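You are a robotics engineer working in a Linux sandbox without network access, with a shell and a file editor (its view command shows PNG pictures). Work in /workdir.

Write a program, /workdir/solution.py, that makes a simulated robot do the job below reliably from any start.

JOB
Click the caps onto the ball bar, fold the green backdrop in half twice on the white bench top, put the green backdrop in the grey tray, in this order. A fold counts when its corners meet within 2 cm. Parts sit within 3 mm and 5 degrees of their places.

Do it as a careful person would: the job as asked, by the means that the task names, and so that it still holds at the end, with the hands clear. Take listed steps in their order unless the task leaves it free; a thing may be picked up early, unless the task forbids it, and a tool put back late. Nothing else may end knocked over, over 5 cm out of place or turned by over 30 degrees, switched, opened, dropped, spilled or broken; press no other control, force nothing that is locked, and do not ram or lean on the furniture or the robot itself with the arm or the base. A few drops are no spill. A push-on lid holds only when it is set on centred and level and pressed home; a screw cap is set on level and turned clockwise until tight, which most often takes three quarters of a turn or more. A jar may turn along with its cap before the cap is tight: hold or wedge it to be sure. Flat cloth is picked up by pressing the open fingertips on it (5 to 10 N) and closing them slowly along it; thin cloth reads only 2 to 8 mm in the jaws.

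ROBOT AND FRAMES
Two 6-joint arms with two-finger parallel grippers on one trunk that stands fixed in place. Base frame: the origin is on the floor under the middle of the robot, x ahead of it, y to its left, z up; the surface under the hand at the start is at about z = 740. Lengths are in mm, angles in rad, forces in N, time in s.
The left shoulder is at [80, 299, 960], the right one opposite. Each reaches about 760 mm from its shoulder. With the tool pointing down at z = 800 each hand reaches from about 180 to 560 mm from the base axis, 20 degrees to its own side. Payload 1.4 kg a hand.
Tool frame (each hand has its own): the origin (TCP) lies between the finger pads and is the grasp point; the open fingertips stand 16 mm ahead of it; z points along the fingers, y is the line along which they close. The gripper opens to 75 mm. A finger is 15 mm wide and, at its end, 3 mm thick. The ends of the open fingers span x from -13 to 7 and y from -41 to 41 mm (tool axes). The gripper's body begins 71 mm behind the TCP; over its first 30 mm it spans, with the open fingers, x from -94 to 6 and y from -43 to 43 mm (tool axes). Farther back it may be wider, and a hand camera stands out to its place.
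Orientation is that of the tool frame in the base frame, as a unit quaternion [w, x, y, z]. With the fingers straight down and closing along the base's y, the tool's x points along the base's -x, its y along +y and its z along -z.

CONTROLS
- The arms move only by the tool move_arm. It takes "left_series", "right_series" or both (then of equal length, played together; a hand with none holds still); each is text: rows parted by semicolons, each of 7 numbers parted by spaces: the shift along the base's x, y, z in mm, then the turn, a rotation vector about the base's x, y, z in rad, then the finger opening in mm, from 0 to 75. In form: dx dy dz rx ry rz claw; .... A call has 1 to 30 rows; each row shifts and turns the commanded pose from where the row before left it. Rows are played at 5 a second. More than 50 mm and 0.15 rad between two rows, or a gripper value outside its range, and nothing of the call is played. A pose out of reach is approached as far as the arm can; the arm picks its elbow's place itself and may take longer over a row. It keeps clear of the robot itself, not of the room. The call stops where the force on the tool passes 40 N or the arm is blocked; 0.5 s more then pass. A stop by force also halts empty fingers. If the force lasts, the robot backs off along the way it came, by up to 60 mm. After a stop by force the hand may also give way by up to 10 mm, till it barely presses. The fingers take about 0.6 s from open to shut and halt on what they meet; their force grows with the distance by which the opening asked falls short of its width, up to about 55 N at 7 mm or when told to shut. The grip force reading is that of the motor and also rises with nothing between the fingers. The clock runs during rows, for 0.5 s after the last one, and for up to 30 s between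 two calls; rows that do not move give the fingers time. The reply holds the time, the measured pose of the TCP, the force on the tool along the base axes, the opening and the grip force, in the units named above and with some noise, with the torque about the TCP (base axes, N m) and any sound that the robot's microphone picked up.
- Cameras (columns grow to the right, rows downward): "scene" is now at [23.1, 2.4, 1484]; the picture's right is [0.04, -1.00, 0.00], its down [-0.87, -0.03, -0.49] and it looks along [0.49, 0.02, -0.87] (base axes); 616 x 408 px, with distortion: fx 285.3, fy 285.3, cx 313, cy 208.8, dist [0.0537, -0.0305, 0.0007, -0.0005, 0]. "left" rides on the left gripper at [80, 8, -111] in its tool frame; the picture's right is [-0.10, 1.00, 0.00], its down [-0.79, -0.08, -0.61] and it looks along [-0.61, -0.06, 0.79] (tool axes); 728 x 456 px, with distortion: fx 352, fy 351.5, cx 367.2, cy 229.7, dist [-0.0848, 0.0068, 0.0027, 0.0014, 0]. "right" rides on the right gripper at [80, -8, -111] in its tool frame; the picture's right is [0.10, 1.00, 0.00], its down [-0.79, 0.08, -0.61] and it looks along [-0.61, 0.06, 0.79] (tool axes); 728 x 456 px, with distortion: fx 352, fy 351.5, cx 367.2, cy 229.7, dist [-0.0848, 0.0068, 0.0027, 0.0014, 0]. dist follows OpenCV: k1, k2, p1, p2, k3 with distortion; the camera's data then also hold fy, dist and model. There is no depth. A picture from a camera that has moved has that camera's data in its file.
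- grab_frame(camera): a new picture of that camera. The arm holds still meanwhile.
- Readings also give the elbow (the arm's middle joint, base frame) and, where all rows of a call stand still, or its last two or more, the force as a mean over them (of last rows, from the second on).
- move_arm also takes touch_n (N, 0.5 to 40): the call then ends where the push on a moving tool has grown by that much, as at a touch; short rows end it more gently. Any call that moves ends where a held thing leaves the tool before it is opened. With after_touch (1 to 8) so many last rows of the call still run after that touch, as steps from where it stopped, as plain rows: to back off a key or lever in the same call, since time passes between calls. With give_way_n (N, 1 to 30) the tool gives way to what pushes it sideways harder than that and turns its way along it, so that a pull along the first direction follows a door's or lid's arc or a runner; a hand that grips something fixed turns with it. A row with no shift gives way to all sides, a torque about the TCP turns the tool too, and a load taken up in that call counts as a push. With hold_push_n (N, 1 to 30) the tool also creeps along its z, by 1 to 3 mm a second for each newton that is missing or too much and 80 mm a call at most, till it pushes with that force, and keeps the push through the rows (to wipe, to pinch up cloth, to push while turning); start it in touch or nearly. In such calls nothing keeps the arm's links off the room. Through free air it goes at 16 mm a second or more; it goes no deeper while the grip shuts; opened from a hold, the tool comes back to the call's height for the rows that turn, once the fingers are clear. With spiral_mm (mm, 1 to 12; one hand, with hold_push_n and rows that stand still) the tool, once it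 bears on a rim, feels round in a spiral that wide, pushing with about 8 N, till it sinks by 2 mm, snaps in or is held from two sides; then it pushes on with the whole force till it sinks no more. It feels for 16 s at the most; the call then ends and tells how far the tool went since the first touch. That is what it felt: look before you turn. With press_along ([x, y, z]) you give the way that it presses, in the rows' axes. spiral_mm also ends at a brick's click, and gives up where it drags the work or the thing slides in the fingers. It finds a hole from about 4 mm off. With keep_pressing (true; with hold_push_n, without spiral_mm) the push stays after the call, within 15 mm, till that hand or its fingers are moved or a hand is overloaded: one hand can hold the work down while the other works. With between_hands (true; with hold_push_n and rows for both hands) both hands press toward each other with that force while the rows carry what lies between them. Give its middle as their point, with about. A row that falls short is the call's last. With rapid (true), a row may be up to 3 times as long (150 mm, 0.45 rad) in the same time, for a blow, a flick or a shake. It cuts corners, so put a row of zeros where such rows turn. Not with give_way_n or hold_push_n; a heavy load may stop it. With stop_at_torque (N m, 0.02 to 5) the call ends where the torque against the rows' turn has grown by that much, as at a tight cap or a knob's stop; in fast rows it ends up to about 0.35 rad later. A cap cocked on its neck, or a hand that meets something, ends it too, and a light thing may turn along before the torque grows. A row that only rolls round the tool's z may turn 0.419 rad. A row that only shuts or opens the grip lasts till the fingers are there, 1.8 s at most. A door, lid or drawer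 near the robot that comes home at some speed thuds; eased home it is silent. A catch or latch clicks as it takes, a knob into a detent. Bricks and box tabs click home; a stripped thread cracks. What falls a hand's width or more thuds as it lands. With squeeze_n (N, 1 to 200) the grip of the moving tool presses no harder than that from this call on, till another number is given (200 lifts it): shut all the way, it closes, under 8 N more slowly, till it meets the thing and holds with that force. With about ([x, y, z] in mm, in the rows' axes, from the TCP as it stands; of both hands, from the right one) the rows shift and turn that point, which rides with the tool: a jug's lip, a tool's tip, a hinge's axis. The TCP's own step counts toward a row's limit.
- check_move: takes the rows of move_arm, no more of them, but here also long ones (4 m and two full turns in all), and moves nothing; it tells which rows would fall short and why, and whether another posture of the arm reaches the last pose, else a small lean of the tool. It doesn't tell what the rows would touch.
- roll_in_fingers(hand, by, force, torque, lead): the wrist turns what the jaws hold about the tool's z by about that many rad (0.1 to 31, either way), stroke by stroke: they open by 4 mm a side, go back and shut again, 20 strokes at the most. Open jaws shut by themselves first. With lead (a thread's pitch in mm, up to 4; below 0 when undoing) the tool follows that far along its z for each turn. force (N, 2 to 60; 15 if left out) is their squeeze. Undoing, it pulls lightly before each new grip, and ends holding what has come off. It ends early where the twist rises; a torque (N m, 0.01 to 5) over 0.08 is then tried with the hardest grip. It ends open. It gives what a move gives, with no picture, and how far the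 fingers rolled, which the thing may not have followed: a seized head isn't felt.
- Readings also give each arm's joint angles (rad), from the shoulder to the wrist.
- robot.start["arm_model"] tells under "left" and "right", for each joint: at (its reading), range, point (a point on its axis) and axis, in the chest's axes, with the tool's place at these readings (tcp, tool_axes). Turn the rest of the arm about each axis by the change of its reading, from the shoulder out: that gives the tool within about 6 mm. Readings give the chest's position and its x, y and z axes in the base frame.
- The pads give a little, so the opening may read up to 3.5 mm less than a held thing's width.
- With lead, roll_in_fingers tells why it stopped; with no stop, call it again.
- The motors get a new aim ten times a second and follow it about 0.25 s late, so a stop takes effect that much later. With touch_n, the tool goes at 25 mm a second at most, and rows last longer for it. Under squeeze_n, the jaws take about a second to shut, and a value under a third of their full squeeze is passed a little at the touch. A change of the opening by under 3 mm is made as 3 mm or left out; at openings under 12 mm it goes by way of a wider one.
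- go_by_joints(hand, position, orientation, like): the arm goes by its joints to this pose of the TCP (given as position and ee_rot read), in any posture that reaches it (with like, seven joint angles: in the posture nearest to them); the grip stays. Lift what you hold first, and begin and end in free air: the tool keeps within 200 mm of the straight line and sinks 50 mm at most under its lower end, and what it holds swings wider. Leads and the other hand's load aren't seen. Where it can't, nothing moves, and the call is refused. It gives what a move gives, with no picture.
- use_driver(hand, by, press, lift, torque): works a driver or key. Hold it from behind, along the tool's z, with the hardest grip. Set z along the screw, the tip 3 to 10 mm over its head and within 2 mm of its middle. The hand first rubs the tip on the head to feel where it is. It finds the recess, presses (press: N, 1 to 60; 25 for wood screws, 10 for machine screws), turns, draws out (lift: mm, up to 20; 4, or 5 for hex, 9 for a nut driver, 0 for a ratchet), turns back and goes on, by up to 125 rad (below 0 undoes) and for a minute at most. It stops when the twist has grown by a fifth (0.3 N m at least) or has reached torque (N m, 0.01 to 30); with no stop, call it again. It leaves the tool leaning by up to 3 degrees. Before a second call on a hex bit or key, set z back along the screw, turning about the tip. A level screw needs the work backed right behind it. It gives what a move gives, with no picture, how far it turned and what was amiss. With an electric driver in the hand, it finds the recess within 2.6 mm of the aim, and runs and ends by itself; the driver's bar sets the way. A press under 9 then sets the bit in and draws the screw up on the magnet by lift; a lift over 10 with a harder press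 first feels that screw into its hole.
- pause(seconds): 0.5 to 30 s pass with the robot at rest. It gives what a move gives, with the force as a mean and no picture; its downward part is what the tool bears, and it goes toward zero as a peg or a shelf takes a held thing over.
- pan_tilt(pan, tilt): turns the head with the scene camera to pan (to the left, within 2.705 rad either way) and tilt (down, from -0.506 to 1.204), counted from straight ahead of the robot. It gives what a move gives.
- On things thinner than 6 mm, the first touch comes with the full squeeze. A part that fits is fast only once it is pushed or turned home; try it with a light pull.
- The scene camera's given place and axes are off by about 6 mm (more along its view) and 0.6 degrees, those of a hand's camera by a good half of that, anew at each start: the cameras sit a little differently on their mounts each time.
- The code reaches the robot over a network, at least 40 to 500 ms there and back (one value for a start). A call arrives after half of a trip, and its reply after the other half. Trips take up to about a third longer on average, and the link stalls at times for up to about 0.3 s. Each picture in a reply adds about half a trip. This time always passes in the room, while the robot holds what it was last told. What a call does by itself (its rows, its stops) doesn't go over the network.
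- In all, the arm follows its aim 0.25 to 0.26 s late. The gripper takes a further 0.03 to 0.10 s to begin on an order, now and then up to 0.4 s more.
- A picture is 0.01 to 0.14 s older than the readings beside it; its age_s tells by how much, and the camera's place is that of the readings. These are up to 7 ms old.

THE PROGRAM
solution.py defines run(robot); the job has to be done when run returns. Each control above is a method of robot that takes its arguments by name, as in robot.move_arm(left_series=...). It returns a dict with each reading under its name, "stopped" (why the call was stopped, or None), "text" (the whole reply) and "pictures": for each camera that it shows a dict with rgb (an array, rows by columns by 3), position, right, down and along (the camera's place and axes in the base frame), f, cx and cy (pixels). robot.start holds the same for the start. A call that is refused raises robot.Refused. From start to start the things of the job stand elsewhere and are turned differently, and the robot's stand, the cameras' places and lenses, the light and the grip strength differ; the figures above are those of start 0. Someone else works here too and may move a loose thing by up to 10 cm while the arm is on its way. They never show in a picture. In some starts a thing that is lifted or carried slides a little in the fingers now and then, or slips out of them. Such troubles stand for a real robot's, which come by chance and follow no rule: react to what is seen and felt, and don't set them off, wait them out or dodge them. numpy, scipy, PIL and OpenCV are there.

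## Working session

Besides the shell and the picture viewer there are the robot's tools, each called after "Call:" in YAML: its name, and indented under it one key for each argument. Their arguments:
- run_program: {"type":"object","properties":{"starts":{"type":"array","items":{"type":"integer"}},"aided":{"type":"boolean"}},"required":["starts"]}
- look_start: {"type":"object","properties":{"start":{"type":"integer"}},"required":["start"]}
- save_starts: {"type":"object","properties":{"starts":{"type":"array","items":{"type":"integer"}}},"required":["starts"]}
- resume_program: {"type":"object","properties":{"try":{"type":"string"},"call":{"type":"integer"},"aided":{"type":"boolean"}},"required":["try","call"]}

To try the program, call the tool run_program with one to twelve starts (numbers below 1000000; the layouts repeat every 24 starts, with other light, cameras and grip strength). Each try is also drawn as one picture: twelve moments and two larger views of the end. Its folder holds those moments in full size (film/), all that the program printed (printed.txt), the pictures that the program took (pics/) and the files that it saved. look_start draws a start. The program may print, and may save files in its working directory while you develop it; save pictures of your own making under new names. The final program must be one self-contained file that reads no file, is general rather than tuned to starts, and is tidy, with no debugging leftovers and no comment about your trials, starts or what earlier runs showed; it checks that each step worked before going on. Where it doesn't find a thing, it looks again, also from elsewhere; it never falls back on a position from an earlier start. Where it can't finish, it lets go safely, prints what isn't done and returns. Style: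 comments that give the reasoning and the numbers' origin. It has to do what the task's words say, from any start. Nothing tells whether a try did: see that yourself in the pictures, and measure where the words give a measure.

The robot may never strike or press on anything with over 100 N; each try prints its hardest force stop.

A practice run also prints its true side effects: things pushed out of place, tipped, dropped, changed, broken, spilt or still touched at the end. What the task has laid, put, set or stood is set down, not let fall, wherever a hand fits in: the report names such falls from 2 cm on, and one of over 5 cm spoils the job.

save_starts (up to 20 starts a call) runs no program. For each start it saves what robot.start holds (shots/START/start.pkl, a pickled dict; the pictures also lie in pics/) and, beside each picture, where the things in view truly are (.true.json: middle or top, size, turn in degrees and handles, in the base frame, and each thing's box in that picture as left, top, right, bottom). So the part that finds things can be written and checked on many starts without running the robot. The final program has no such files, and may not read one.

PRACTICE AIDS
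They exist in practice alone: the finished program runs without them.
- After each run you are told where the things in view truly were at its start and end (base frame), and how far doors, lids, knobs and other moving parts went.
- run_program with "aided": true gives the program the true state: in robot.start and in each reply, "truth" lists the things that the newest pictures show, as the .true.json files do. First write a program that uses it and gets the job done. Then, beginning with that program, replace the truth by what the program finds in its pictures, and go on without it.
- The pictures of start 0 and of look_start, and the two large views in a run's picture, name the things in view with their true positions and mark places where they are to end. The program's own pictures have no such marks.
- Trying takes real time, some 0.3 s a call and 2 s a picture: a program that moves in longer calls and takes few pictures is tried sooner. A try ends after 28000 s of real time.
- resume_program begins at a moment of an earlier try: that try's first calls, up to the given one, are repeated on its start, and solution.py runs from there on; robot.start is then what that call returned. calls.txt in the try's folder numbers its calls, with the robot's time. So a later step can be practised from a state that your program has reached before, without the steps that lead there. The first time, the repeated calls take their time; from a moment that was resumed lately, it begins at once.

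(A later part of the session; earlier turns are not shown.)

View /workdir/v/a.png

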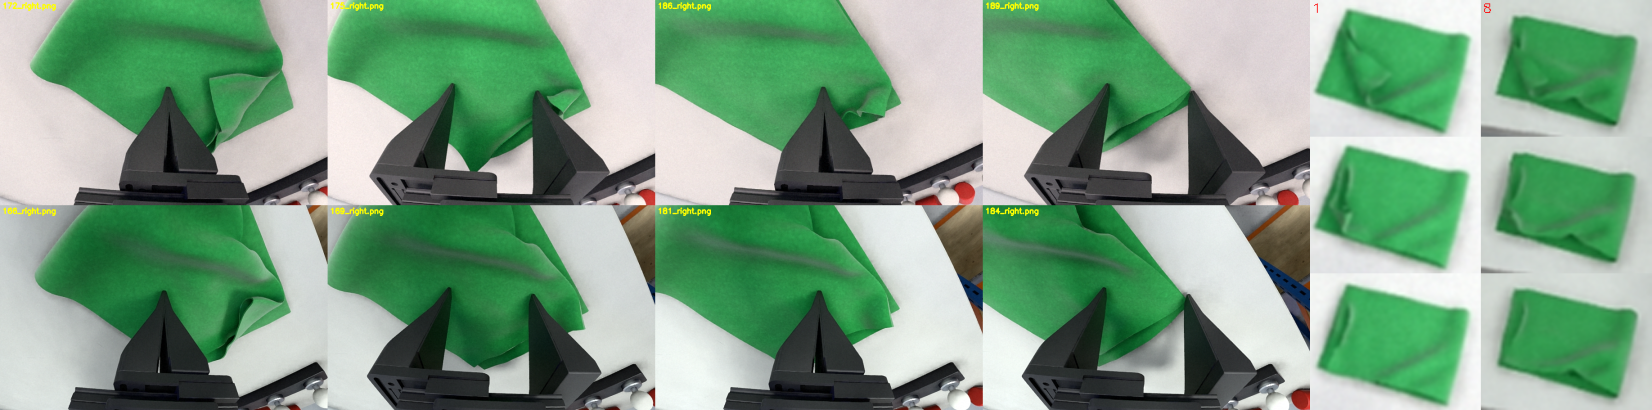

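```bash
cd /workdir; ls; cat src/e_cloth.py
```

```text
__pycache__
b.sh
build.py
cams.pkl
cl.sh
cm.py
cnt
cr.py
crop.py
dev.py
fing.pkl
fitcam.py
fiterr.py
fiterr0.py
fiterr2.py
fitfing.py
fitgeo.py
gc.py
k0.py
kin.py
l3.sh
lay.py
lg.sh
lib.py
mont.py
p2.sh
pics
pk.sh
plan.py
rc.sh
rs.sh
runs
s2.sh
shots
show.sh
sn.sh
solution.py
src
src_bak_0330
src_bak_0545
src_bak_0710
start0
sw.sh
t1.py
t10.py
t11.py
t12.py
t13.py
t14.py
t15.py
t16.py
t17.py
t18.py
t19.py
t2.py
t20.py
t21.py
t22.py
t23.py
t24.py
t25.py
t26.py
t27.py
t28.py
t29.py
t3.py
t30.py
t31.py
t32.py
t33.py
t34.py
t35.py
t36.py
t37.py
t38.py
t39.py
t4.py
t40.py
t41.py
t42.py
t43.py
t44.py
t45.py
t46.py
t5.py
t6.py
t7.py
t8.py
t9.py
tab.py
v
vis.py
x1.py
x10.py
x11.py
x12.py
x13.py
x14.py
x15.py
x16.py
x17.py
x18.py
x19.py
x2.py
x20.py
x21.py
x22.py
x23.py
x24.py
x25.py
x26.py
x27.py
x28.py
x29.py
x3.py
x30.py
x31.py
x32.py
x33.py
x34.py
x35.py
x36.py
x37.py
x38.py
x39.py
x4.py
x40.py
x41.py
x42.py
x43.py
x44.py
x45.py
x46.py
x47.py
x48.py
x49.py
x5.py
x50.py
x51.py
x52.py
x53.py
x54.py
x55.py
x56.py
x57.py
x58.py
x59.py
x6.py
x60.py
x61.py
x62.py
x63.py
x64.py
x65.py
x66.py
x67.py
x7.py
x70.py
x71.py
x72.py
x73.py
x74.py
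x75.py
x76.py
x77.py
x78.py
x79.py
x8.py
x80.py
x81.py
x9.py
xdev.py
xdev2.py
xend.py
xh.py
xv.py


# --------------------------------------------------------------------------------------
# Handling cloth. It is limp, slides easily on the bench but not on itself, and keeps a
# crease wherever it has been pinched; so no pinch is made at a corner that has to lie flat.
# --------------------------------------------------------------------------------------

DEPTH, WIDTH = 308.0, 388.0  # of the open cloth, pulled flat
ONE_LAYER, TWO_LAYERS = 0.8, 2.4  # the jaws read 1.4 to 2 mm on one pinched layer, 3 or more on two
EASY = 10.0  # an ease that is as good as any more
FOLD_HAND = "right"  # makes the second fold, and is the only one that reaches the tray


def on_tips(points, axes, opening=8.0):
    """The pose that has the middle of the fingertips over a point, and their lowest corner at its height."""
    lowest = (grid((-7, 7), (-opening / 2, opening / 2), [16]) @ axes[2]).min()
    return points - np.r_[16 * axes[:2, 2], lowest], axes


def rate_poses(rig, hand, options, opening):
    """For each option, a list of poses, the ease of the hardest of them. A stretched arm
    cannot press evenly, so the last 15 mm of its reach do not count."""
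    poses = tuple(np.array([pose[i] for option in options for pose in option]) for i in (0, 1))
    ease = rig.room.ease(hand, shifted(poses, 6 * UP), opening)
    spare = rig.calibration.motor_angles(hand, poses)[1]
    return np.minimum(np.minimum(ease, spare - 15), EASY).reshape(len(options), -1).min(1)


def easiest(rig, hand, options, opening):
    """The first of the options that is about as easy as any."""
    return options[(rate_poses(rig, hand, options, opening) - 0.1 * np.arange(len(options))).argmax()]


def room_round(room, corners):
    """How far an outline on the bench stays from other things."""
    border = np.linspace(corners, np.roll(corners, -1, 0), 12).reshape(-1, 3)
    return room.distance(raised(border, BENCH_Z + 10)).min()


def press(rig, poses, opening, force, hover=11):
    """Sets the fingertips down at {hand: pose} and leans on them. Gives the poses at the heights reached."""
    rig.lines({hand: [shifted(pose, (hover + z) * UP) for z in (7, 3, 0)] for hand, pose in poses.items()}, 15, opening)
    for hand, pose in poses.items():
        rig.settle(hand, shifted(pose, hover * UP), tries=3)
    rows = {}
    for hand, pose in poses.items():
        arm = rig.arms[hand]
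        rows[hand] = [arm.step_to(arm.angles(shifted(pose, share * hover * UP)), opening) for share in (0.65, 0.3, 0)]
        rows[hand] += [arm.step_to(arm.goal, opening, arm.give(-share * force * UP)) for share in (0.5, 1, 1)]
    rig.play(rows)
    for h, p in poses.items(): P("  press", h, rig.arms[h].pose[0] - p[0], turn_between(p[1], rig.arms[h].pose[1]) / DEG, rig.arms[h].force[2])  #DEV
    return {hand: shifted(pose, (rig.arms[hand].pose[0][2] - pose[0][2]) * UP) for hand, pose in poses.items()}


def lift_off(rig, hands, opening=None):
    """Lets go of the cloth, if an opening is given, and lifts the hands from it."""
    if opening is not None:
        rig.grip({hand: opening for hand in hands}, rows=1)
    rig.lines({hand: [shifted(rig.arms[hand].target, z * UP) for z in (15, 70)] for hand in hands}, 15)


def shut_slowly(rig, hands, opening):
    """Shuts pressed-down fingers 8 mm at a time, so that the cloth between them rises in a ridge."""
    commands = {hand: inverse(hand, *rig.arms[hand].told)[0] for hand in hands}
    for width in [*np.arange(opening - 8, 14, -8), 0]:
        try:
            rig.grip({hand: width for hand in hands}, rows=1)
        except Stopped:  # the ridge giving way feels to the robot as if a held thing had left it
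            rig.play({hand: [rig.arms[hand].rows_to(commands[hand], width)] for hand in hands})


class Hook:
    """A grasp at an edge: one fingertip pins the cloth `bite` mm in, and the other comes along the
    bench from `gap` mm off the edge and pushes the cloth up between them."""

    def __init__(self, edge, inward, lean, bite, gap, thickness, most_tilt):
        self.pin, self.inward, self.lean = edge + bite * inward, inward, lean
        self.opening, self.thickness, self.most_tilt = bite + gap, thickness, most_tilt

    def pose(self, width=None):
        """The hand tilts as it shuts, so that one fingertip stays on the cloth and the other on the bench."""
        width = max(self.opening if width is None else width, 4)
        tilt = min(np.arctan(self.thickness / (width + 3)), self.most_tilt)
        axes = turn(tilt * np.cross(self.inward, UP)) @ tool_axes(heading(self.inward) - np.pi / 2, self.lean)
        return on_tips(self.pin - width / 2 * np.cos(tilt) * self.inward - UP, axes, width)

    def set_down(self, rig, force, within):
        """Presses the fingertips down, and again while the bite is off by more than `within` mm."""
        arm, aim = rig.arms[FOLD_HAND], self.pose()
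        for tries_left in (3, 2, 1, 0):
            self.sink = press(rig, {FOLD_HAND: aim}, self.opening, force)[FOLD_HAND][0] - aim[0]
            self.miss = (arm.pose[0] - self.pose()[0]) @ self.inward
            if abs(self.miss) < within or not tries_left:
                return
            rig.line(FOLD_HAND, shifted(aim, 14 * UP))
            aim = shifted(aim, -0.6 * self.miss * self.inward)

    def shut(self, rig, force):
        """Shuts the fingers while the hand follows them, a row ahead as it lags. Gives the pose reached."""
        arm = rig.arms[FOLD_HAND]
        widths = [*np.arange(self.opening - 4, 11, -4), 0, 0]
        for _ in range(3):
            push = arm.give(self.inward - force * UP)
            try:
                rig.play({FOLD_HAND: [arm.step_to(arm.angles(shifted(self.pose(width - 4), self.sink)), width, push) for width in widths]})
                break
            except Stopped:
                widths = [0, 0]
        return shifted(self.pose(0), self.sink)


def holds_cloth(rig, hands, least=ONE_LAYER):
    return all(rig.arms[hand].width > least for hand in hands)


def carry(rig, ways, step):
    """Takes the held cloth along {hand: poses}; raises Stopped if it has left a hand."""
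    rig.lines(ways, step)
    if not holds_cloth(rig, ways):
        raise Stopped("the cloth has slipped out")


# --------------------------------------------------------------------------------------
# The first fold. Both hands pinch the middles of the two sides and lift; the halves then
# hang together with their corners met, and are laid down trailing away from the robot.
# --------------------------------------------------------------------------------------

PINCH_OPENING, PINCH_INSET = 40.0, 14.0
PINCH_TILTS = np.array([0, 6, 12]) * DEG  # fingers tilted inward reach farther
# The fingertips' way, as (distance beyond the fold's final line, height, forward lean): up till
# the cloth hangs free beyond its final end, then down a ramp that draws the end into its place.
DRAPE = [(169, 154, 22), (199, 174, 26), (189, 154, 26), (114, 109, 22), (40, 28, 25), (15, 8, 35)]


def side_pinch(hand, corners, tilt):
    yaw = frame_of(corners)[2]
    spot = from_frame([*corners[0 if hand == "left" else 1][:2], yaw], [DEPTH / 2 + 2, -SIDE[hand] * PINCH_INSET, CLOTH_Z])
    return on_tips(spot, tool_axes(yaw - SIDE[hand] * np.pi / 2, tilt), PINCH_OPENING)


def drape_poses(hand, fold, span, tilt, way=DRAPE):
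    """`fold` is the frame at the middle of the fold's final line."""
    return [on_tips(from_frame(fold, [x, SIDE[hand] * span / 2, CLOTH_Z + z]),
                    tool_axes(fold[2] - SIDE[hand] * np.pi / 2, tilt, SIDE[hand] * lean * DEG), 0) for x, z, lean in way]


def draw_spots(corners):
    """Where each hand presses to draw the open cloth nearer."""
    frame = frame_of(corners)
    return {hand: from_frame(frame, [22 - size_of(corners)[0] / 2, 140 * s, CLOTH_Z]) for hand, s in SIDE.items()}


def plan_pinch(rig, corners):
    """Where the open cloth should lie to be pinched (None if it can stay), and each hand's tilt."""
    room, frame = rig.room, frame_of(corners)
    moves = [(pull, pull * slant, share) for pull in np.arange(25, 151, 12.5) for slant in (-0.3, 0, 0.3) for share in (0, 0.5, 1)]
    places = [from_frame(frame + [-pull, aside, -share * np.clip(frame[2], -pull / 300, pull / 300)], in_frame(frame, corners))
              for pull, aside, share in moves]
    least = min(room_round(room, corners), 15)
    places = [corners] + [place for place in places if room_round(room, place) >= least
                          and room.inside_bench(np.array(list(draw_spots(place).values()))).min() > 12]
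    ratings = {hand: rate_poses(rig, hand, [[side_pinch(hand, place, tilt)] for place in places for tilt in PINCH_TILTS],
                                PINCH_OPENING).reshape(len(places), -1) - 10 * PINCH_TILTS for hand in SIDE}
    effort = np.array([np.linalg.norm(place - corners, axis=1).max() for place in places])
    best = (np.min([r.max(1) for r in ratings.values()], 0) - 0.01 * effort - 2.5 * (effort > 0)).argmax()
    P("  pinch plan", frame / [1, 1, DEG], frame_of(places[best]) / [1, 1, DEG], *[r[i] for i in {0, best} for r in ratings.values()])  #DEV
    return places[best] if best else None, {hand: PINCH_TILTS[ratings[hand][best].argmax()] for hand in SIDE}


def draw_near(rig, corners, place):
    """Slides the open cloth to a place under two shut hands; pulled by its near edge, it stays flat."""
    ways = {}
    for hand, s in SIDE.items():
        ways[hand] = easiest(rig, hand, [[on_tips(draw_spots(c)[hand], tool_axes(frame_of(c)[2] - s * yaw * DEG, lean * DEG))
                                          for c in (corners, place)] for lean in (0, 15) for yaw in (45, 90, 0)], 0)
        rig.travel(hand, shifted(ways[hand][0], 60 * UP), 0)
    if not all(lies_at(rig.look(hand), corners) for hand in SIDE):
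        return
    pressed = press(rig, {hand: way[0] for hand, way in ways.items()}, 0, 6)
    rows = {hand: [] for hand in SIDE}
    for share in [*np.linspace(0, 1, int(np.abs(place - corners).max() / 5) + 2), 1]:
        for hand, arm in rig.arms.items():
            pose = shifted(blend(*ways[hand], share), pressed[hand][0] - ways[hand][0][0])
            rows[hand].append(arm.step_to(arm.angles(pose), 0, arm.give(-6 * UP)))
    rig.play(rows)
    lift_off(rig, SIDE)


def plan_strip(rig, corners, span, tilts):
    """The frame at the middle of the first fold's line that suits both folds best."""
    room, middle = rig.room, frame_of(corners)
    folds = grid(np.arange(270, 440, 12), middle[1] + np.arange(-90, 91, 15), np.arange(-16, 9, 4) * DEG)
    strips = [rectangle([*from_frame(fold, [DEPTH / 4, 0, 0])[:2], fold[2]], DEPTH / 2, WIDTH) for fold in folds]
    free = np.array([min(room_round(room, strip) - 15, room.inside_bench(strip).min()) for strip in strips])
    some = np.argsort(-np.minimum(free, 18) + 0.01 * np.abs(folds[:, 0] - 330))[:300]
    ratings = [rate_poses(rig, hand, [drape_poses(hand, folds[k], span, tilts[hand], DRAPE[1::4]) for k in some], 0) for hand in SIDE]
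    ratings.append(np.max([rate_poses(rig, FOLD_HAND, [second_fold_poses(room, strips[k], lean)[0] for k in some], 20) - 30 * lean
                           for lean in END_LEANS], 0))
    ratings.append(np.minimum(free[some] / 1.8, EASY))
    cost = 0.01 * np.abs(folds[some, 1] - middle[1]) + 0.005 * np.abs(folds[some, 0] - 330) + 2 * np.abs(folds[some, 2])
    best = (np.min(ratings, 0) + 0.2 * np.sum(ratings, 0) - cost).argmax()
    P("  strip plan", folds[some[best]] / [1, 1, DEG], np.array(ratings)[:, best], len(some))  #DEV
    return folds[some[best]]


def fold_once(rig, corners):
    calibration = rig.calibration
    place, tilts = plan_pinch(rig, corners)
    if place is not None:
        return draw_near(rig, corners, place)
    for hand in SIDE:
        rig.travel(hand, shifted(side_pinch(hand, corners, tilts[hand]), 70 * UP), PINCH_OPENING)
    views = [rig.look(hand) for hand in SIDE]
    seen = [calibration.see_cloth(view) for view in views]
    corners = raised(calibration.cloth)
    P("  hover", seen, [getattr(v, "cloth_fit", 0) for v in views], [lies_at(v, corners) for v in views], off(rig, corners))  #DEV
    if not (any(seen) and all(lies_at(view, corners) for view in views)):
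        return  # it has been moved
    poses = {hand: side_pinch(hand, corners, tilts[hand]) for hand in SIDE}
    press(rig, poses, PINCH_OPENING, 11, hover=9)
    if not all(lies_at(rig.look(hand), corners) for hand in SIDE):
        return lift_off(rig, SIDE)
    shut_slowly(rig, SIDE, PINCH_OPENING)
    tips = [arm.pose[0] + 16 * arm.pose[1][:, 2] for arm in rig.arms.values()]
    span = np.linalg.norm(tips[0] - tips[1]) - 2
    st(rig, "  pinched")  #DEV
    if not holds_cloth(rig, SIDE):
        return lift_off(rig, SIDE, PINCH_OPENING)
    carry(rig, {hand: [shifted(rig.arms[hand].target, 30 * UP)] for hand in SIDE}, 15)
    fold = plan_strip(rig, corners, span, tilts)
    ways = {hand: drape_poses(hand, fold, span, tilts[hand]) for hand in SIDE}
    carry(rig, {hand: way[:2] for hand, way in ways.items()}, 20)
    rig.note(rig.robot.pause(seconds=1))  # for the swinging to die down
    st(rig, "  hang")  #DEV
    for part, step in ((slice(2, 4), 10), (slice(4, 5), 20), (slice(5, 6), 10)):
        carry(rig, {hand: way[part] for hand, way in ways.items()}, step)
    rig.grip({hand: 30 for hand in SIDE}, rows=1)
    rig.lines({hand: [shifted(way[-1], z * UP - 25 * level(fold[2])) for z in (25, 90)] for hand, way in ways.items()})


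# --------------------------------------------------------------------------------------
# The second fold. One hand takes the strip's right end and lays it onto the left end.
# --------------------------------------------------------------------------------------

END_BITE, END_GAP = 42.0, 8.0
END_INSET = 72.0  # from the far edge; nearer to the corners, the crease would bend them up
END_LEANS = np.array([0, 4, 8, 12]) * DEG  # upright is best, but leaning forward reaches farther
SLIDE = 90.0  # by how much the strip follows the hand as its end is lifted
# The fold forms where the hanging end meets the bench when it swings over, and does not roll
# on after that. This height of the fingertips then puts the fold in the strip's middle.
TURN_HEIGHT = 175.0
# The fingertips' way from there, as (distance past their final place, height, lean to the left).
LAY = [(-125, TURN_HEIGHT - 25, 3), (-30, 45, 10), (5, 14, 12)]


def far_frame(corners, k):
    """The frame at a far corner of an outline, with the far side along its y."""
    return np.r_[corners[k][:2], heading(corners[3] - corners[2]) - np.pi / 2]


def end_hook(corners, lean):
    edge = corners[2] + END_INSET * unit(corners[1] - corners[2])
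    return Hook(edge, level(far_frame(corners, 2)[2] + np.pi / 2), lean, END_BITE, END_GAP, 2.0, 6 * DEG)


def lay_pose(end, y, z, side, lean):
    """`end` is the far_frame at the strip's left end."""
    return on_tips(from_frame(end, [-END_INSET, y - END_BITE, CLOTH_Z + z]), tool_axes(end[2], lean, side * DEG))


def second_fold_poses(room, strip, lean, share=1.0):
    """The hardest poses of the second fold, and how far the hand draws the strip toward the tray:
    this share of what it may. The fold stays 50 mm off the rim, to leave room for a finger."""
    gap = in_frame(room.tray, (strip[[0, 3]] + strip[[1, 2]]) / 2)[:, 1].min() - TRAY_HALF[1]
    draw = share * np.clip(gap - SLIDE - 50, 0, 120)
    end = far_frame(strip - (SLIDE + draw) * unit(strip[3] - strip[2]), 3)
    return [end_hook(strip, lean).pose(), lay_pose(end, *LAY[0], lean + 6 * DEG), lay_pose(end, *LAY[-1], lean + 6 * DEG)], draw


def least_lean(rig, pose_for, lean):
    """Of the poses that lean forward at least this much, the most upright one that is in reach."""
    poses = [pose_for(lean + more) for more in np.arange(0, 30, 2) * DEG]
    return poses[(np.minimum(rate_poses(rig, FOLD_HAND, [[pose] for pose in poses], 20), 2) - 0.01 * np.arange(len(poses))).argmax()]


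def look_at_sides(rig, corners, doubt, sides):
    """The outline as the folding hand's camera sees it, or else the scene camera; None unless these sides show."""
    for camera in (FOLD_HAND, "scene"):
        view = rig.look(camera)
        found, seen = fit_outline(view, corners, doubt)
        P("  sides", camera, seen, (found - corners)[:, :2].ravel(), off(rig, found))  #DEV
        if sides <= seen:
            return found
    return None


def fold_again(rig, corners):
    # The hanging end turns with the fingers, so their lean is kept as even as the arm's reach allows.
    plans = [(lean, *second_fold_poses(rig.room, corners, lean, share)) for lean in END_LEANS for share in (0.25, 0.5, 0.75, 1)]
    ratings = rate_poses(rig, FOLD_HAND, [poses for _, poses, _ in plans], 20)
    lean, _, draw = plans[(np.minimum(ratings, 7) - 0.1 * np.arange(len(plans))).argmax()]
    rig.travel(FOLD_HAND, shifted(end_hook(corners, lean + 3 * DEG).pose(), 80 * UP), END_BITE + END_GAP)
    corners = look_at_sides(rig, corners, 20, {RIGHT, FAR})
    if corners is None:
        return
    hook, yaw = end_hook(corners, lean), far_frame(corners, 2)[2]
    hook.set_down(rig, 13, 1.2)
    rig.look(FOLD_HAND)  #DEV
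    pose = hook.shut(rig, 13)
    rig.line(FOLD_HAND, shifted(pose, 30 * UP))
    rig.look(FOLD_HAND); meet(rig, f"  hooked L{lean / DEG:.0f} draw{draw:.0f} r{ratings.max():.0f} miss{hook.miss:.1f} w{rig.arms[FOLD_HAND].width}")  #DEV
    if not holds_cloth(rig, [FOLD_HAND], TWO_LAYERS):
        rig.line(FOLD_HAND, shifted(pose, 8 * UP))
        return lift_off(rig, [FOLD_HAND], hook.opening)
    tips = raised(hook.pin) - draw * hook.inward
    carry(rig, {FOLD_HAND: [least_lean(rig, lambda a: on_tips(tips + TURN_HEIGHT * UP, tool_axes(yaw, a)), lean + 3 * DEG)]}, 20)
    flat = corners - (SLIDE + draw) * hook.inward  # only the strip's left end still lies flat
    flat[1:3] = flat[[0, 3]] - 150 * hook.inward
    flat = look_at_sides(rig, flat, 45, {LEFT, FAR})
    if flat is None:
        raise Stopped("the strip's other end is not to be seen")
    end = far_frame(flat, 3)
    x, y, _ = in_frame(end, tips)
    meet(rig, f"  turn x{x + END_INSET:.0f} y{y:.0f} rot{(end[2] - yaw) / DEG:.0f}")  #DEV
    way = [least_lean(rig, lambda a: lay_pose(end, *step, a), lean + more * DEG)
           for step, more in zip([(y + END_BITE, TURN_HEIGHT, 0), *LAY], (3, 6, 6, 6))]
    carry(rig, {FOLD_HAND: way}, 12)
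    rig.look(FOLD_HAND); meet(rig, f"  down {[round(np.arcsin(p[1][0, 2]) / DEG) for p in way]}")  #DEV
    rig.grip({FOLD_HAND: 24}, rows=1)
    left = level(end[2] + np.pi / 2)
    rig.line(FOLD_HAND, *(shifted(way[-1], z * UP + y * left) for y, z in ((8, 10), (24, 25))), step=8)
    flat[1:3] = flat[[0, 3]] - WIDTH / 2 * left
    smooth_end(rig, flat)


def smooth_end(rig, corners):
    """Strokes the packet's open end flat: one finger pins it, and the other sweeps toward the corners."""
    arm = rig.arms[FOLD_HAND]

    def poses(lean):
        end = far_frame(corners, 3)
        left = level(end[2] + np.pi / 2)
        axes = turn(3 * DEG * np.cross(left, UP)) @ tool_axes(end[2], lean)  # the sweeping finger rides a little higher
        pin = on_tips(from_frame(end, [-25, -78, CLOTH_Z + 5]), axes)
        return [shifted(pin, axes[:, 1] * width / 2) for width in (4, OPEN)]

    leans = np.arange(0, 42, 3) * DEG
    lean = leans[(rate_poses(rig, FOLD_HAND, [poses(lean) for lean in leans], OPEN) - leans).argmax()]
    rig.line(FOLD_HAND, shifted(poses(lean)[0], 80 * UP), opening=0)
    corners = look_at_sides(rig, corners, 30, {LEFT, FAR})
    meet(rig, "  laid")  #DEV
    if corners is None:
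        return
    shut, spread = poses(lean)
    sink = press(rig, {FOLD_HAND: shut}, 0, 5)[FOLD_HAND][0] - shut[0]
    push = arm.give(-5 * UP)
    rig.play({FOLD_HAND: [arm.step_to(arm.angles(shifted(blend(shut, spread, (width - 4) / (OPEN - 4)), sink)), width, push)
                          for width in (*np.arange(12, OPEN, 5), OPEN - 1)]})
    lift_off(rig, [FOLD_HAND])


# --------------------------------------------------------------------------------------
# Into the tray. The packet is drawn over the rim by its second fold, about half lifted:
# hanging free it would fall open, and drawn flat it would take the light tray along.
# --------------------------------------------------------------------------------------

FOLD_BITE, FOLD_GAP, FOLD_LEAN = 34.0, 12.0, 5 * DEG
STOW = [(162, 90), (92, 110), (12, 100), (-48, 40), (-90, 10)]  # the fingertips' y in the tray's frame, and height


def track_tray(rig, view):
    """Notes where a view shows the tray. True if it does."""
    room = rig.room
    # Until it has been seen, the tray is sought at the other end of the work place from the bar.
    found = find_tray(view, from_frame(room.frame, [30, -630, 0]) if room.tray is None else room.tray)
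    P("  tray", view.camera, found is not None and found / [1, 1, DEG], view.tray_fit)  #DEV
    room.tray = room.tray if found is None else found
    return found is not None


def in_tray(room, corners):
    return (np.abs(in_frame(room.tray, corners)[:, :2]) < TRAY_HALF).all()


def fold_hook(room, corners):
    middle = (corners[1] + corners[2]) / 2
    floor = TRAY_FLOOR - BENCH_Z if in_tray(room, middle[None]) else 0
    return Hook(middle + floor * UP, level(frame_of(corners)[2] + np.pi / 2), FOLD_LEAN, FOLD_BITE, FOLD_GAP, 7.0, 14 * DEG)


def stow(rig, corners):
    room, opening = rig.room, FOLD_BITE + FOLD_GAP
    rig.travel(FOLD_HAND, shifted(fold_hook(room, corners).pose(), 80 * UP), opening)
    corners = look_at_sides(rig, corners, 20, {RIGHT})
    if corners is None:
        return
    yaw = frame_of(corners)[2]
    hook = fold_hook(room, corners)
    hook.set_down(rig, 9, 4)
    pose = hook.shut(rig, 9)
    rig.line(FOLD_HAND, shifted(pose, 12 * UP))
    rig.look(FOLD_HAND); meet(rig, f"  slung w{rig.arms[FOLD_HAND].width}")  #DEV
    if not holds_cloth(rig, [FOLD_HAND]):
        return lift_off(rig, [FOLD_HAND], opening)
    x, y, _ = in_frame(room.tray, pose[0])
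    if y > TRAY_HALF[1]:
        carry(rig, {FOLD_HAND: [shifted(pose, 80 * UP - min(40, y - TRAY_HALF[1]) * level(yaw + np.pi / 2))]}, 15)
        x, y, _ = in_frame(room.tray, rig.arms[FOLD_HAND].target[0])

    def way(lane, lean):  # the packet trails into the lane that it is drawn along
        return [on_tips(from_frame(room.tray, [lane + (x - lane) * np.clip((along - 92) / max(y - 92, 1), 0, 1), along, CLOTH_Z + z]),
                        tool_axes(room.tray[2], lean * DEG)) for along, z in STOW if along < y or z == 10]

    lanes = sorted((-30, -15, 0, 15, 30), key=lambda lane: abs(lane - x / 2))
    poses = easiest(rig, FOLD_HAND, [way(lane, lean) for lean in (5, 15, 25, 35) for lane in lanes], 26)
    P("  stow", x, y, in_frame(room.tray, poses[-1][0]), poses[-1][1][:, 2], rate_poses(rig, FOLD_HAND, [poses], 26))  #DEV
    carry(rig, {FOLD_HAND: poses}, 15)
    lift_off(rig, [FOLD_HAND], 26)


# --------------------------------------------------------------------------------------
# The cloth's part of the job
# --------------------------------------------------------------------------------------

def survey_cloth(rig):
    """Finds the tray and the cloth with the scene camera: the view, the cloth's outline and how well it is filled."""
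    rig.go_home(*SIDE)
    for pan, tilt in HEAD_TURNS:
        rig.turn_head(pan, tilt)
        view = rig.look("scene")
        track_bar(rig, view)
        found = find_cloth(view, rig.room.inside_bench)
        if (track_tray(rig, view) or rig.room.tray is not None) and found is not None:
            return view, fit_outline(view, found[0], 12)[0], found[1]
    raise Failure("the backdrop or the tray was not found")


def count_folds(corners, fill):
    """How often the cloth is folded in half, going by its outline; None if it has some other shape."""
    for folds, size in enumerate([(DEPTH, WIDTH), (DEPTH / 2, WIDTH), (DEPTH / 2, WIDTH / 2)]):
        if fill > 0.8 and np.abs(size_of(corners) - size).max() < 35:
            return folds
    return None


def calibrate_on_cloth(rig):
    """Calibrates the right arm, and ties it to the left one, on the open cloth's corners."""
    for hand, count in (("left", 3), ("right", 7)):
        target = from_frame(frame_of(raised(rig.calibration.cloth)), [-30, 90 * SIDE[hand], CLOTH_Z])
        done = calibrate(rig, hand, target, lambda view: seecloth(rig, view), count, (270, 340), 1.6)
        rig.go_home(hand)
        if not done:
            return False
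    return True


def fold_and_stow(rig):
    calibrated = False
    for _ in range(14):
        try:
            view, corners, fill = survey_cloth(rig)
            folds = count_folds(corners, fill)
            P("survey", rig.reply["time"], folds, frame_of(corners) / [1, 1, DEG], size_of(corners), round(fill, 2)); meet(rig, "  true")  #DEV
            dump(rig, f"state{_}.pkl", calibrated=calibrated)  #DEV
            if folds == 0:
                rig.calibration.set_landmark("cloth", corners[:, :2], 6.0)
                rig.calibration.see_cloth(view)
                calibrated = calibrated or calibrate_on_cloth(rig)
                if calibrated:
                    fold_once(rig, raised(rig.calibration.cloth))
            elif folds == 1:
                fold_again(rig, corners)
            elif folds == 2 and in_tray(rig.room, corners):
                return
            elif folds == 2:
                stow(rig, corners)
            else:
                raise Failure("the backdrop is rumpled")
        except Stopped as stop:
            P("STOPPED", stop)  #DEV
            raise Failure(str(stop))
    raise Failure("the backdrop would not fold")
```

```bash
cd /workdir; cat xdev2.py; cat x81.py; cat x80.py; cat x78.py; cat x70.py; cat xend.py; cat b.sh; cat xv.py
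```

```text
#DEV helpers appended to experiments
import pickle,sys,time
np.set_printoptions(precision=1,suppress=True,linewidth=190)
_f=None
def P(*a):
    global _f
    if _f is None:_f=open('log.txt','w')
    print(*a,file=_f,flush=True)
def T(rig,name): return [t for t in (getattr(rig,'truth',None) or []) if t['name']==name]
def dump(rig,name='state.pkl',**more):
    pickle.dump((rig.calibration.__dict__,{h:{k:v for k,v in a.__dict__.items() if k!='calibration'} for h,a in rig.arms.items()},more),open(name,'wb'));pickle.dump({k:v for k,v in rig.room.__dict__.items() if k!='calibration'},open(name+'.room','wb'))
def restore(robot,path):
    rig=Rig(robot);d=pickle.load(open(path,'rb'));rig.calibration.__dict__.update(d[0])
    for h in SIDE:rig.arms[h].__dict__.update(d[1][h])
    rig.room.__dict__.update(pickle.load(open(path+'.room','rb')))
    rig.note(robot.start);rig.more=d[2];return rig
def cloth(rig):
    c=T(rig,'green backdrop');return np.array(c[0]['own_corners']) if c else None
def st(rig,tag,hands=SIDE):
    P(tag,'t',rig.reply['time'],*[f"{h[0]} e{(rig.arms[h].pose[0]-rig.arms[h].target[0]).round()} w{rig.arms[h].width}" for h in hands])
def off(rig,corners):
    C=cloth(rig)
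    if C is None:return ''
    d=corners[:,None,:2]-C[:,:2];k=np.linalg.norm(d,axis=2).argmin(1);return [d[i,k[i]].round().astype(int).tolist() if np.linalg.norm(d[i,k[i]])<40 else '' for i in range(4)]
def meet(rig,tag):
    C=cloth(rig)
    if C is None:return
    D=np.linalg.norm(C[:,None]-C,axis=-1);top=T(rig,'green backdrop')[0]['top_z']
    if D.max()<120:P(tag,C[0].astype(int).tolist(),[(C[k]-C[0]).astype(int).tolist() for k in(1,2,3)],'MAX',int(D.max()),'top',top)
    elif D[0,3]<120:P(tag,C[:2,:2].astype(int).tolist(),(C[3]-C[0]).astype(int).tolist(),(C[2]-C[1]).astype(int).tolist(),'top',top)
    else:P(tag,C[:,:2].astype(int).tolist(),'top',top)
def seecloth(rig,view):
    k=rig.calibration.see_cloth(view);rig.seen=getattr(rig,'seen',[])+[(view.camera[0],k,round(float(getattr(view,'cloth_fit',(0,0))[1])))];return k
def capst(rig,tag):pass
_note=Rig.note
KNOWN=('stops so far','time','left_','right_','chest','head pan','truth')
def note(self,reply):
    _note(self,reply);self.truth=reply.get('truth') or getattr(self,'truth',None)
    extra=[l[:160] for l in reply['text'].splitlines() if not l.startswith(KNOWN) and 'joints allow' not in l]
    if extra and extra!=['taken']:P('  REPLY',reply['time'],extra)
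    return reply
Rig.note=note
_look=Rig.look
def look(self,camera):
    v=_look(self,camera);self.truth=v.truth or getattr(self,'truth',None);self.views=[];return v
Rig.look=look
def variant(L):
    import os
    n=int(open('/workdir/cnt').read()) if os.path.exists('/workdir/cnt') else 0
    open('/workdir/cnt','w').write(str(n+1));P('VARIANT',n,L[n%len(L)]);return L[n%len(L)]
def watch(rig,h,target,yaw,lean,side,dist,off=20):
    axes=tool_axes(yaw*DEG,lean*DEG,side*DEG);m=rig.calibration.mount[h][0];ray=np.array([-np.sin(off*DEG),-0.05*SIDE[h],np.cos(off*DEG)])
    rig.travel(h,(np.asarray(target,float)-axes@(m+dist*ray),axes),75)
def restore2(robot,path):
    rig=Rig(robot);d=pickle.load(open(path,'rb'));rig.calibration.__dict__.update(d[0])
    rig.room.__dict__.update(pickle.load(open(path+'.room','rb')))
    rig.note(robot.start)
    for h,a in rig.arms.items():a.adrift=True;a.opening=min(75,round(a.width));rig.anchor(h)
    return rig
def stroke(rig,spot,way,F=5,ride=3):
    h='right';arm=rig.arms[h];left=level(way)
    def poses(lean):
        axes=turn(ride*DEG*np.cross(left,UP))@tool_axes(way-np.pi/2,lean)
        pin=on_tips(spot,axes)
        return [shifted(pin,axes[:,1]*w/2) for w in (4,OPEN)]
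    leans=np.arange(0,42,3)*DEG;lean=leans[(rate_poses(rig,h,[poses(l) for l in leans],OPEN)-leans).argmax()]
    shut,spread=poses(lean);rig.travel(h,shifted(shut,40*UP),0)
    sink=press(rig,{h:shut},0,F,hover=14)[h][0]-shut[0];push=arm.give(-F*UP);rig.look(h)
    rig.play({h:[arm.step_to(arm.angles(shifted(blend(shut,spread,(w-4)/(OPEN-4)),sink)),w,push) for w in (*np.arange(12,OPEN,5),OPEN-1)]})
    rig.look(h);rig.line(h,shifted(arm.target,35*UP));meet(rig,f'stroke L{lean/DEG:.0f}')
def run(robot):
    path,strokes=variant(VAR)
    rig=restore2(robot,'/workdir/runs/'+path);h='right'
    view,corners,fill=survey_cloth(rig);meet(rig,'start')
    for x,y,a in strokes:
        fr=np.r_[corners[0][:2],frame_of(corners)[2]]
        stroke(rig,from_frame(fr,[x,-y,CLOTH_Z+5]),fr[2]+(90+a)*DEG)
        rig.go_home(h);view,corners,fill=survey_cloth(rig)
RES={4:'155_start4/state3.pkl',1:'155_start1/state2.pkl',8:'155_start8/state2.pkl'}
def run(robot):
    S,bite,t,cap,F,inset=variant(VAR)
    rig=restore(robot,'/workdir/runs/'+RES[S]);room=rig.room;h='right'
    view,corners,fill=survey_cloth(rig);meet(rig,'start')
    def mk(c,lean):return Hook(c[3]+inset*unit(c[0]-c[3]),level(frame_of(c)[2]-np.pi/2),lean,bite,12,t,cap*DEG)
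    class H(Hook):
        def pose(self,width=None):
            width=max(self.opening if width is None else width,4);tilt=min(np.arctan(self.thickness/(width+3)),self.most_tilt)
            axes=turn(tilt*np.cross(self.inward,UP))@tool_axes(heading(self.inward)+np.pi/2,self.lean)
            return on_tips(self.pin-width/2*np.cos(tilt)*self.inward-UP,axes,width)
    def mk(c,lean):return H(c[3]+inset*unit(c[0]-c[3]),level(frame_of(c)[2]-np.pi/2),lean,bite,12,t,cap*DEG)
    leans=np.arange(0,42,3)*DEG;r=rate_poses(rig,h,[[mk(corners,l).pose(),mk(corners,l).pose(0)] for l in leans],50);lean=leans[(r-leans).argmax()];P(lean/DEG,r)
    rig.travel(h,shifted(mk(corners,lean+5*DEG).pose(),80*UP),bite+12);corners=look_at_sides(rig,corners,20,{LEFT});yaw=frame_of(corners)[2]
    hook=mk(corners,lean);hook.set_down(rig,F,3);rig.look(h);meet(rig,'pressed')
    pose=hook.shut(rig,F);rig.look(h);meet(rig,f'shut {rig.arms[h].width}')
    x,y,_=in_frame(room.tray,hook.pin);lane=x/2
    for k,(along,z,xx,s) in enumerate([(y-3,25,x,0),(y-100,150,x,0),(y-150,200,x,0),(0,200,lane,0),(-125,195,lane,0),(-115,165,lane,0),(-50,110,lane,-10),(25,40,lane,-15),(60,14,lane,-15)]):
        p=from_frame(room.tray,[xx,along,741+z])
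        po=least_lean(rig,lambda a:on_tips(p,tool_axes(room.tray[2],a,s*DEG)),lean if k<2 else 10*DEG)
        rig.line(h,po,step=12)
        if k in(0,4,6,8):rig.look(h);meet(rig,f'up {rig.arms[h].width} {np.arcsin(po[1][0,2])/DEG:.0f}')
    rig.grip({h:24},rows=1);left=level(room.tray[2]+np.pi/2)
    rig.line(h,*(shifted(po,z*UP+y*left) for y,z in ((8,10),(24,25),(10,80))),step=8);rig.look(h);meet(rig,'end')
RES={4:'155_start4/state3.pkl',1:'155_start1/state2.pkl',8:'155_start8/state2.pkl'}
def run(robot):
    S,bite,t,cap,F,side=variant(VAR)
    rig=restore(robot,'/workdir/runs/'+RES[S]);room=rig.room;h='right'
    view,corners,fill=survey_cloth(rig);meet(rig,'start')
    mk=lambda c:Hook((c[1]+c[2])/2,level(frame_of(c)[2]+np.pi/2),5*DEG,bite,12,t,cap*DEG)
    rig.travel(h,shifted(mk(corners).pose(),80*UP),bite+12);corners=look_at_sides(rig,corners,20,{RIGHT});yaw=frame_of(corners)[2]
    hook=mk(corners);hook.set_down(rig,F,3);rig.look(h);meet(rig,'pressed')
    pose=hook.shut(rig,F);rig.look(h);meet(rig,f'shut {rig.arms[h].width}')
    x,y,_=in_frame(room.tray,hook.pin);lane=x/2
    for k,(along,z,s) in enumerate([(y-3,20,side/2),(y-40,80,side),(162,90,side),(92,110,side),(12,100,side),(-48,40,side),(-75,12,side/3)]):
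        if k>1 and along>y-50:continue
        p=from_frame(room.tray,[lane+(x-lane)*np.clip((along-92)/(y-92),0,1),along,741+z])
        opts=[[on_tips(p,tool_axes(room.tray[2]+a*DEG,l*DEG,s*DEG))] for a in (0,) for l in (5,15,25,35)]
        po=easiest(rig,h,opts,20)[0];P(k,p,rate_poses(rig,h,opts,20),rig.arms[h].angles(po)/DEG)
        rig.line(h,po,step=15)
        if k in(0,1,4):rig.look(h);meet(rig,f'up {rig.arms[h].width}')
    lift_off(rig,[h],26);rig.look(h);meet(rig,'end')
def run(robot):
    rig=Rig(robot);get_bearings(rig)
    try:fold_and_stow(rig)
    finally:P(getattr(rig,'seen',0))
_run=run
def run(robot):
    import traceback
    try:_run(robot)
    except Exception as e:P('EXC',repr(e)[:200],[f'{f.name}:{f.line[:70]}' for f in traceback.extract_tb(e.__traceback__)[1:3]])
#!/bin/bash
cd /workdir; rm -f cnt; python3 build.py xdev2.py $@ xend.py
S=[(95,105,45),(55,65,45)]
VAR=[('155_start1/state2.pkl',S),('155_start8/state2.pkl',S)]
```

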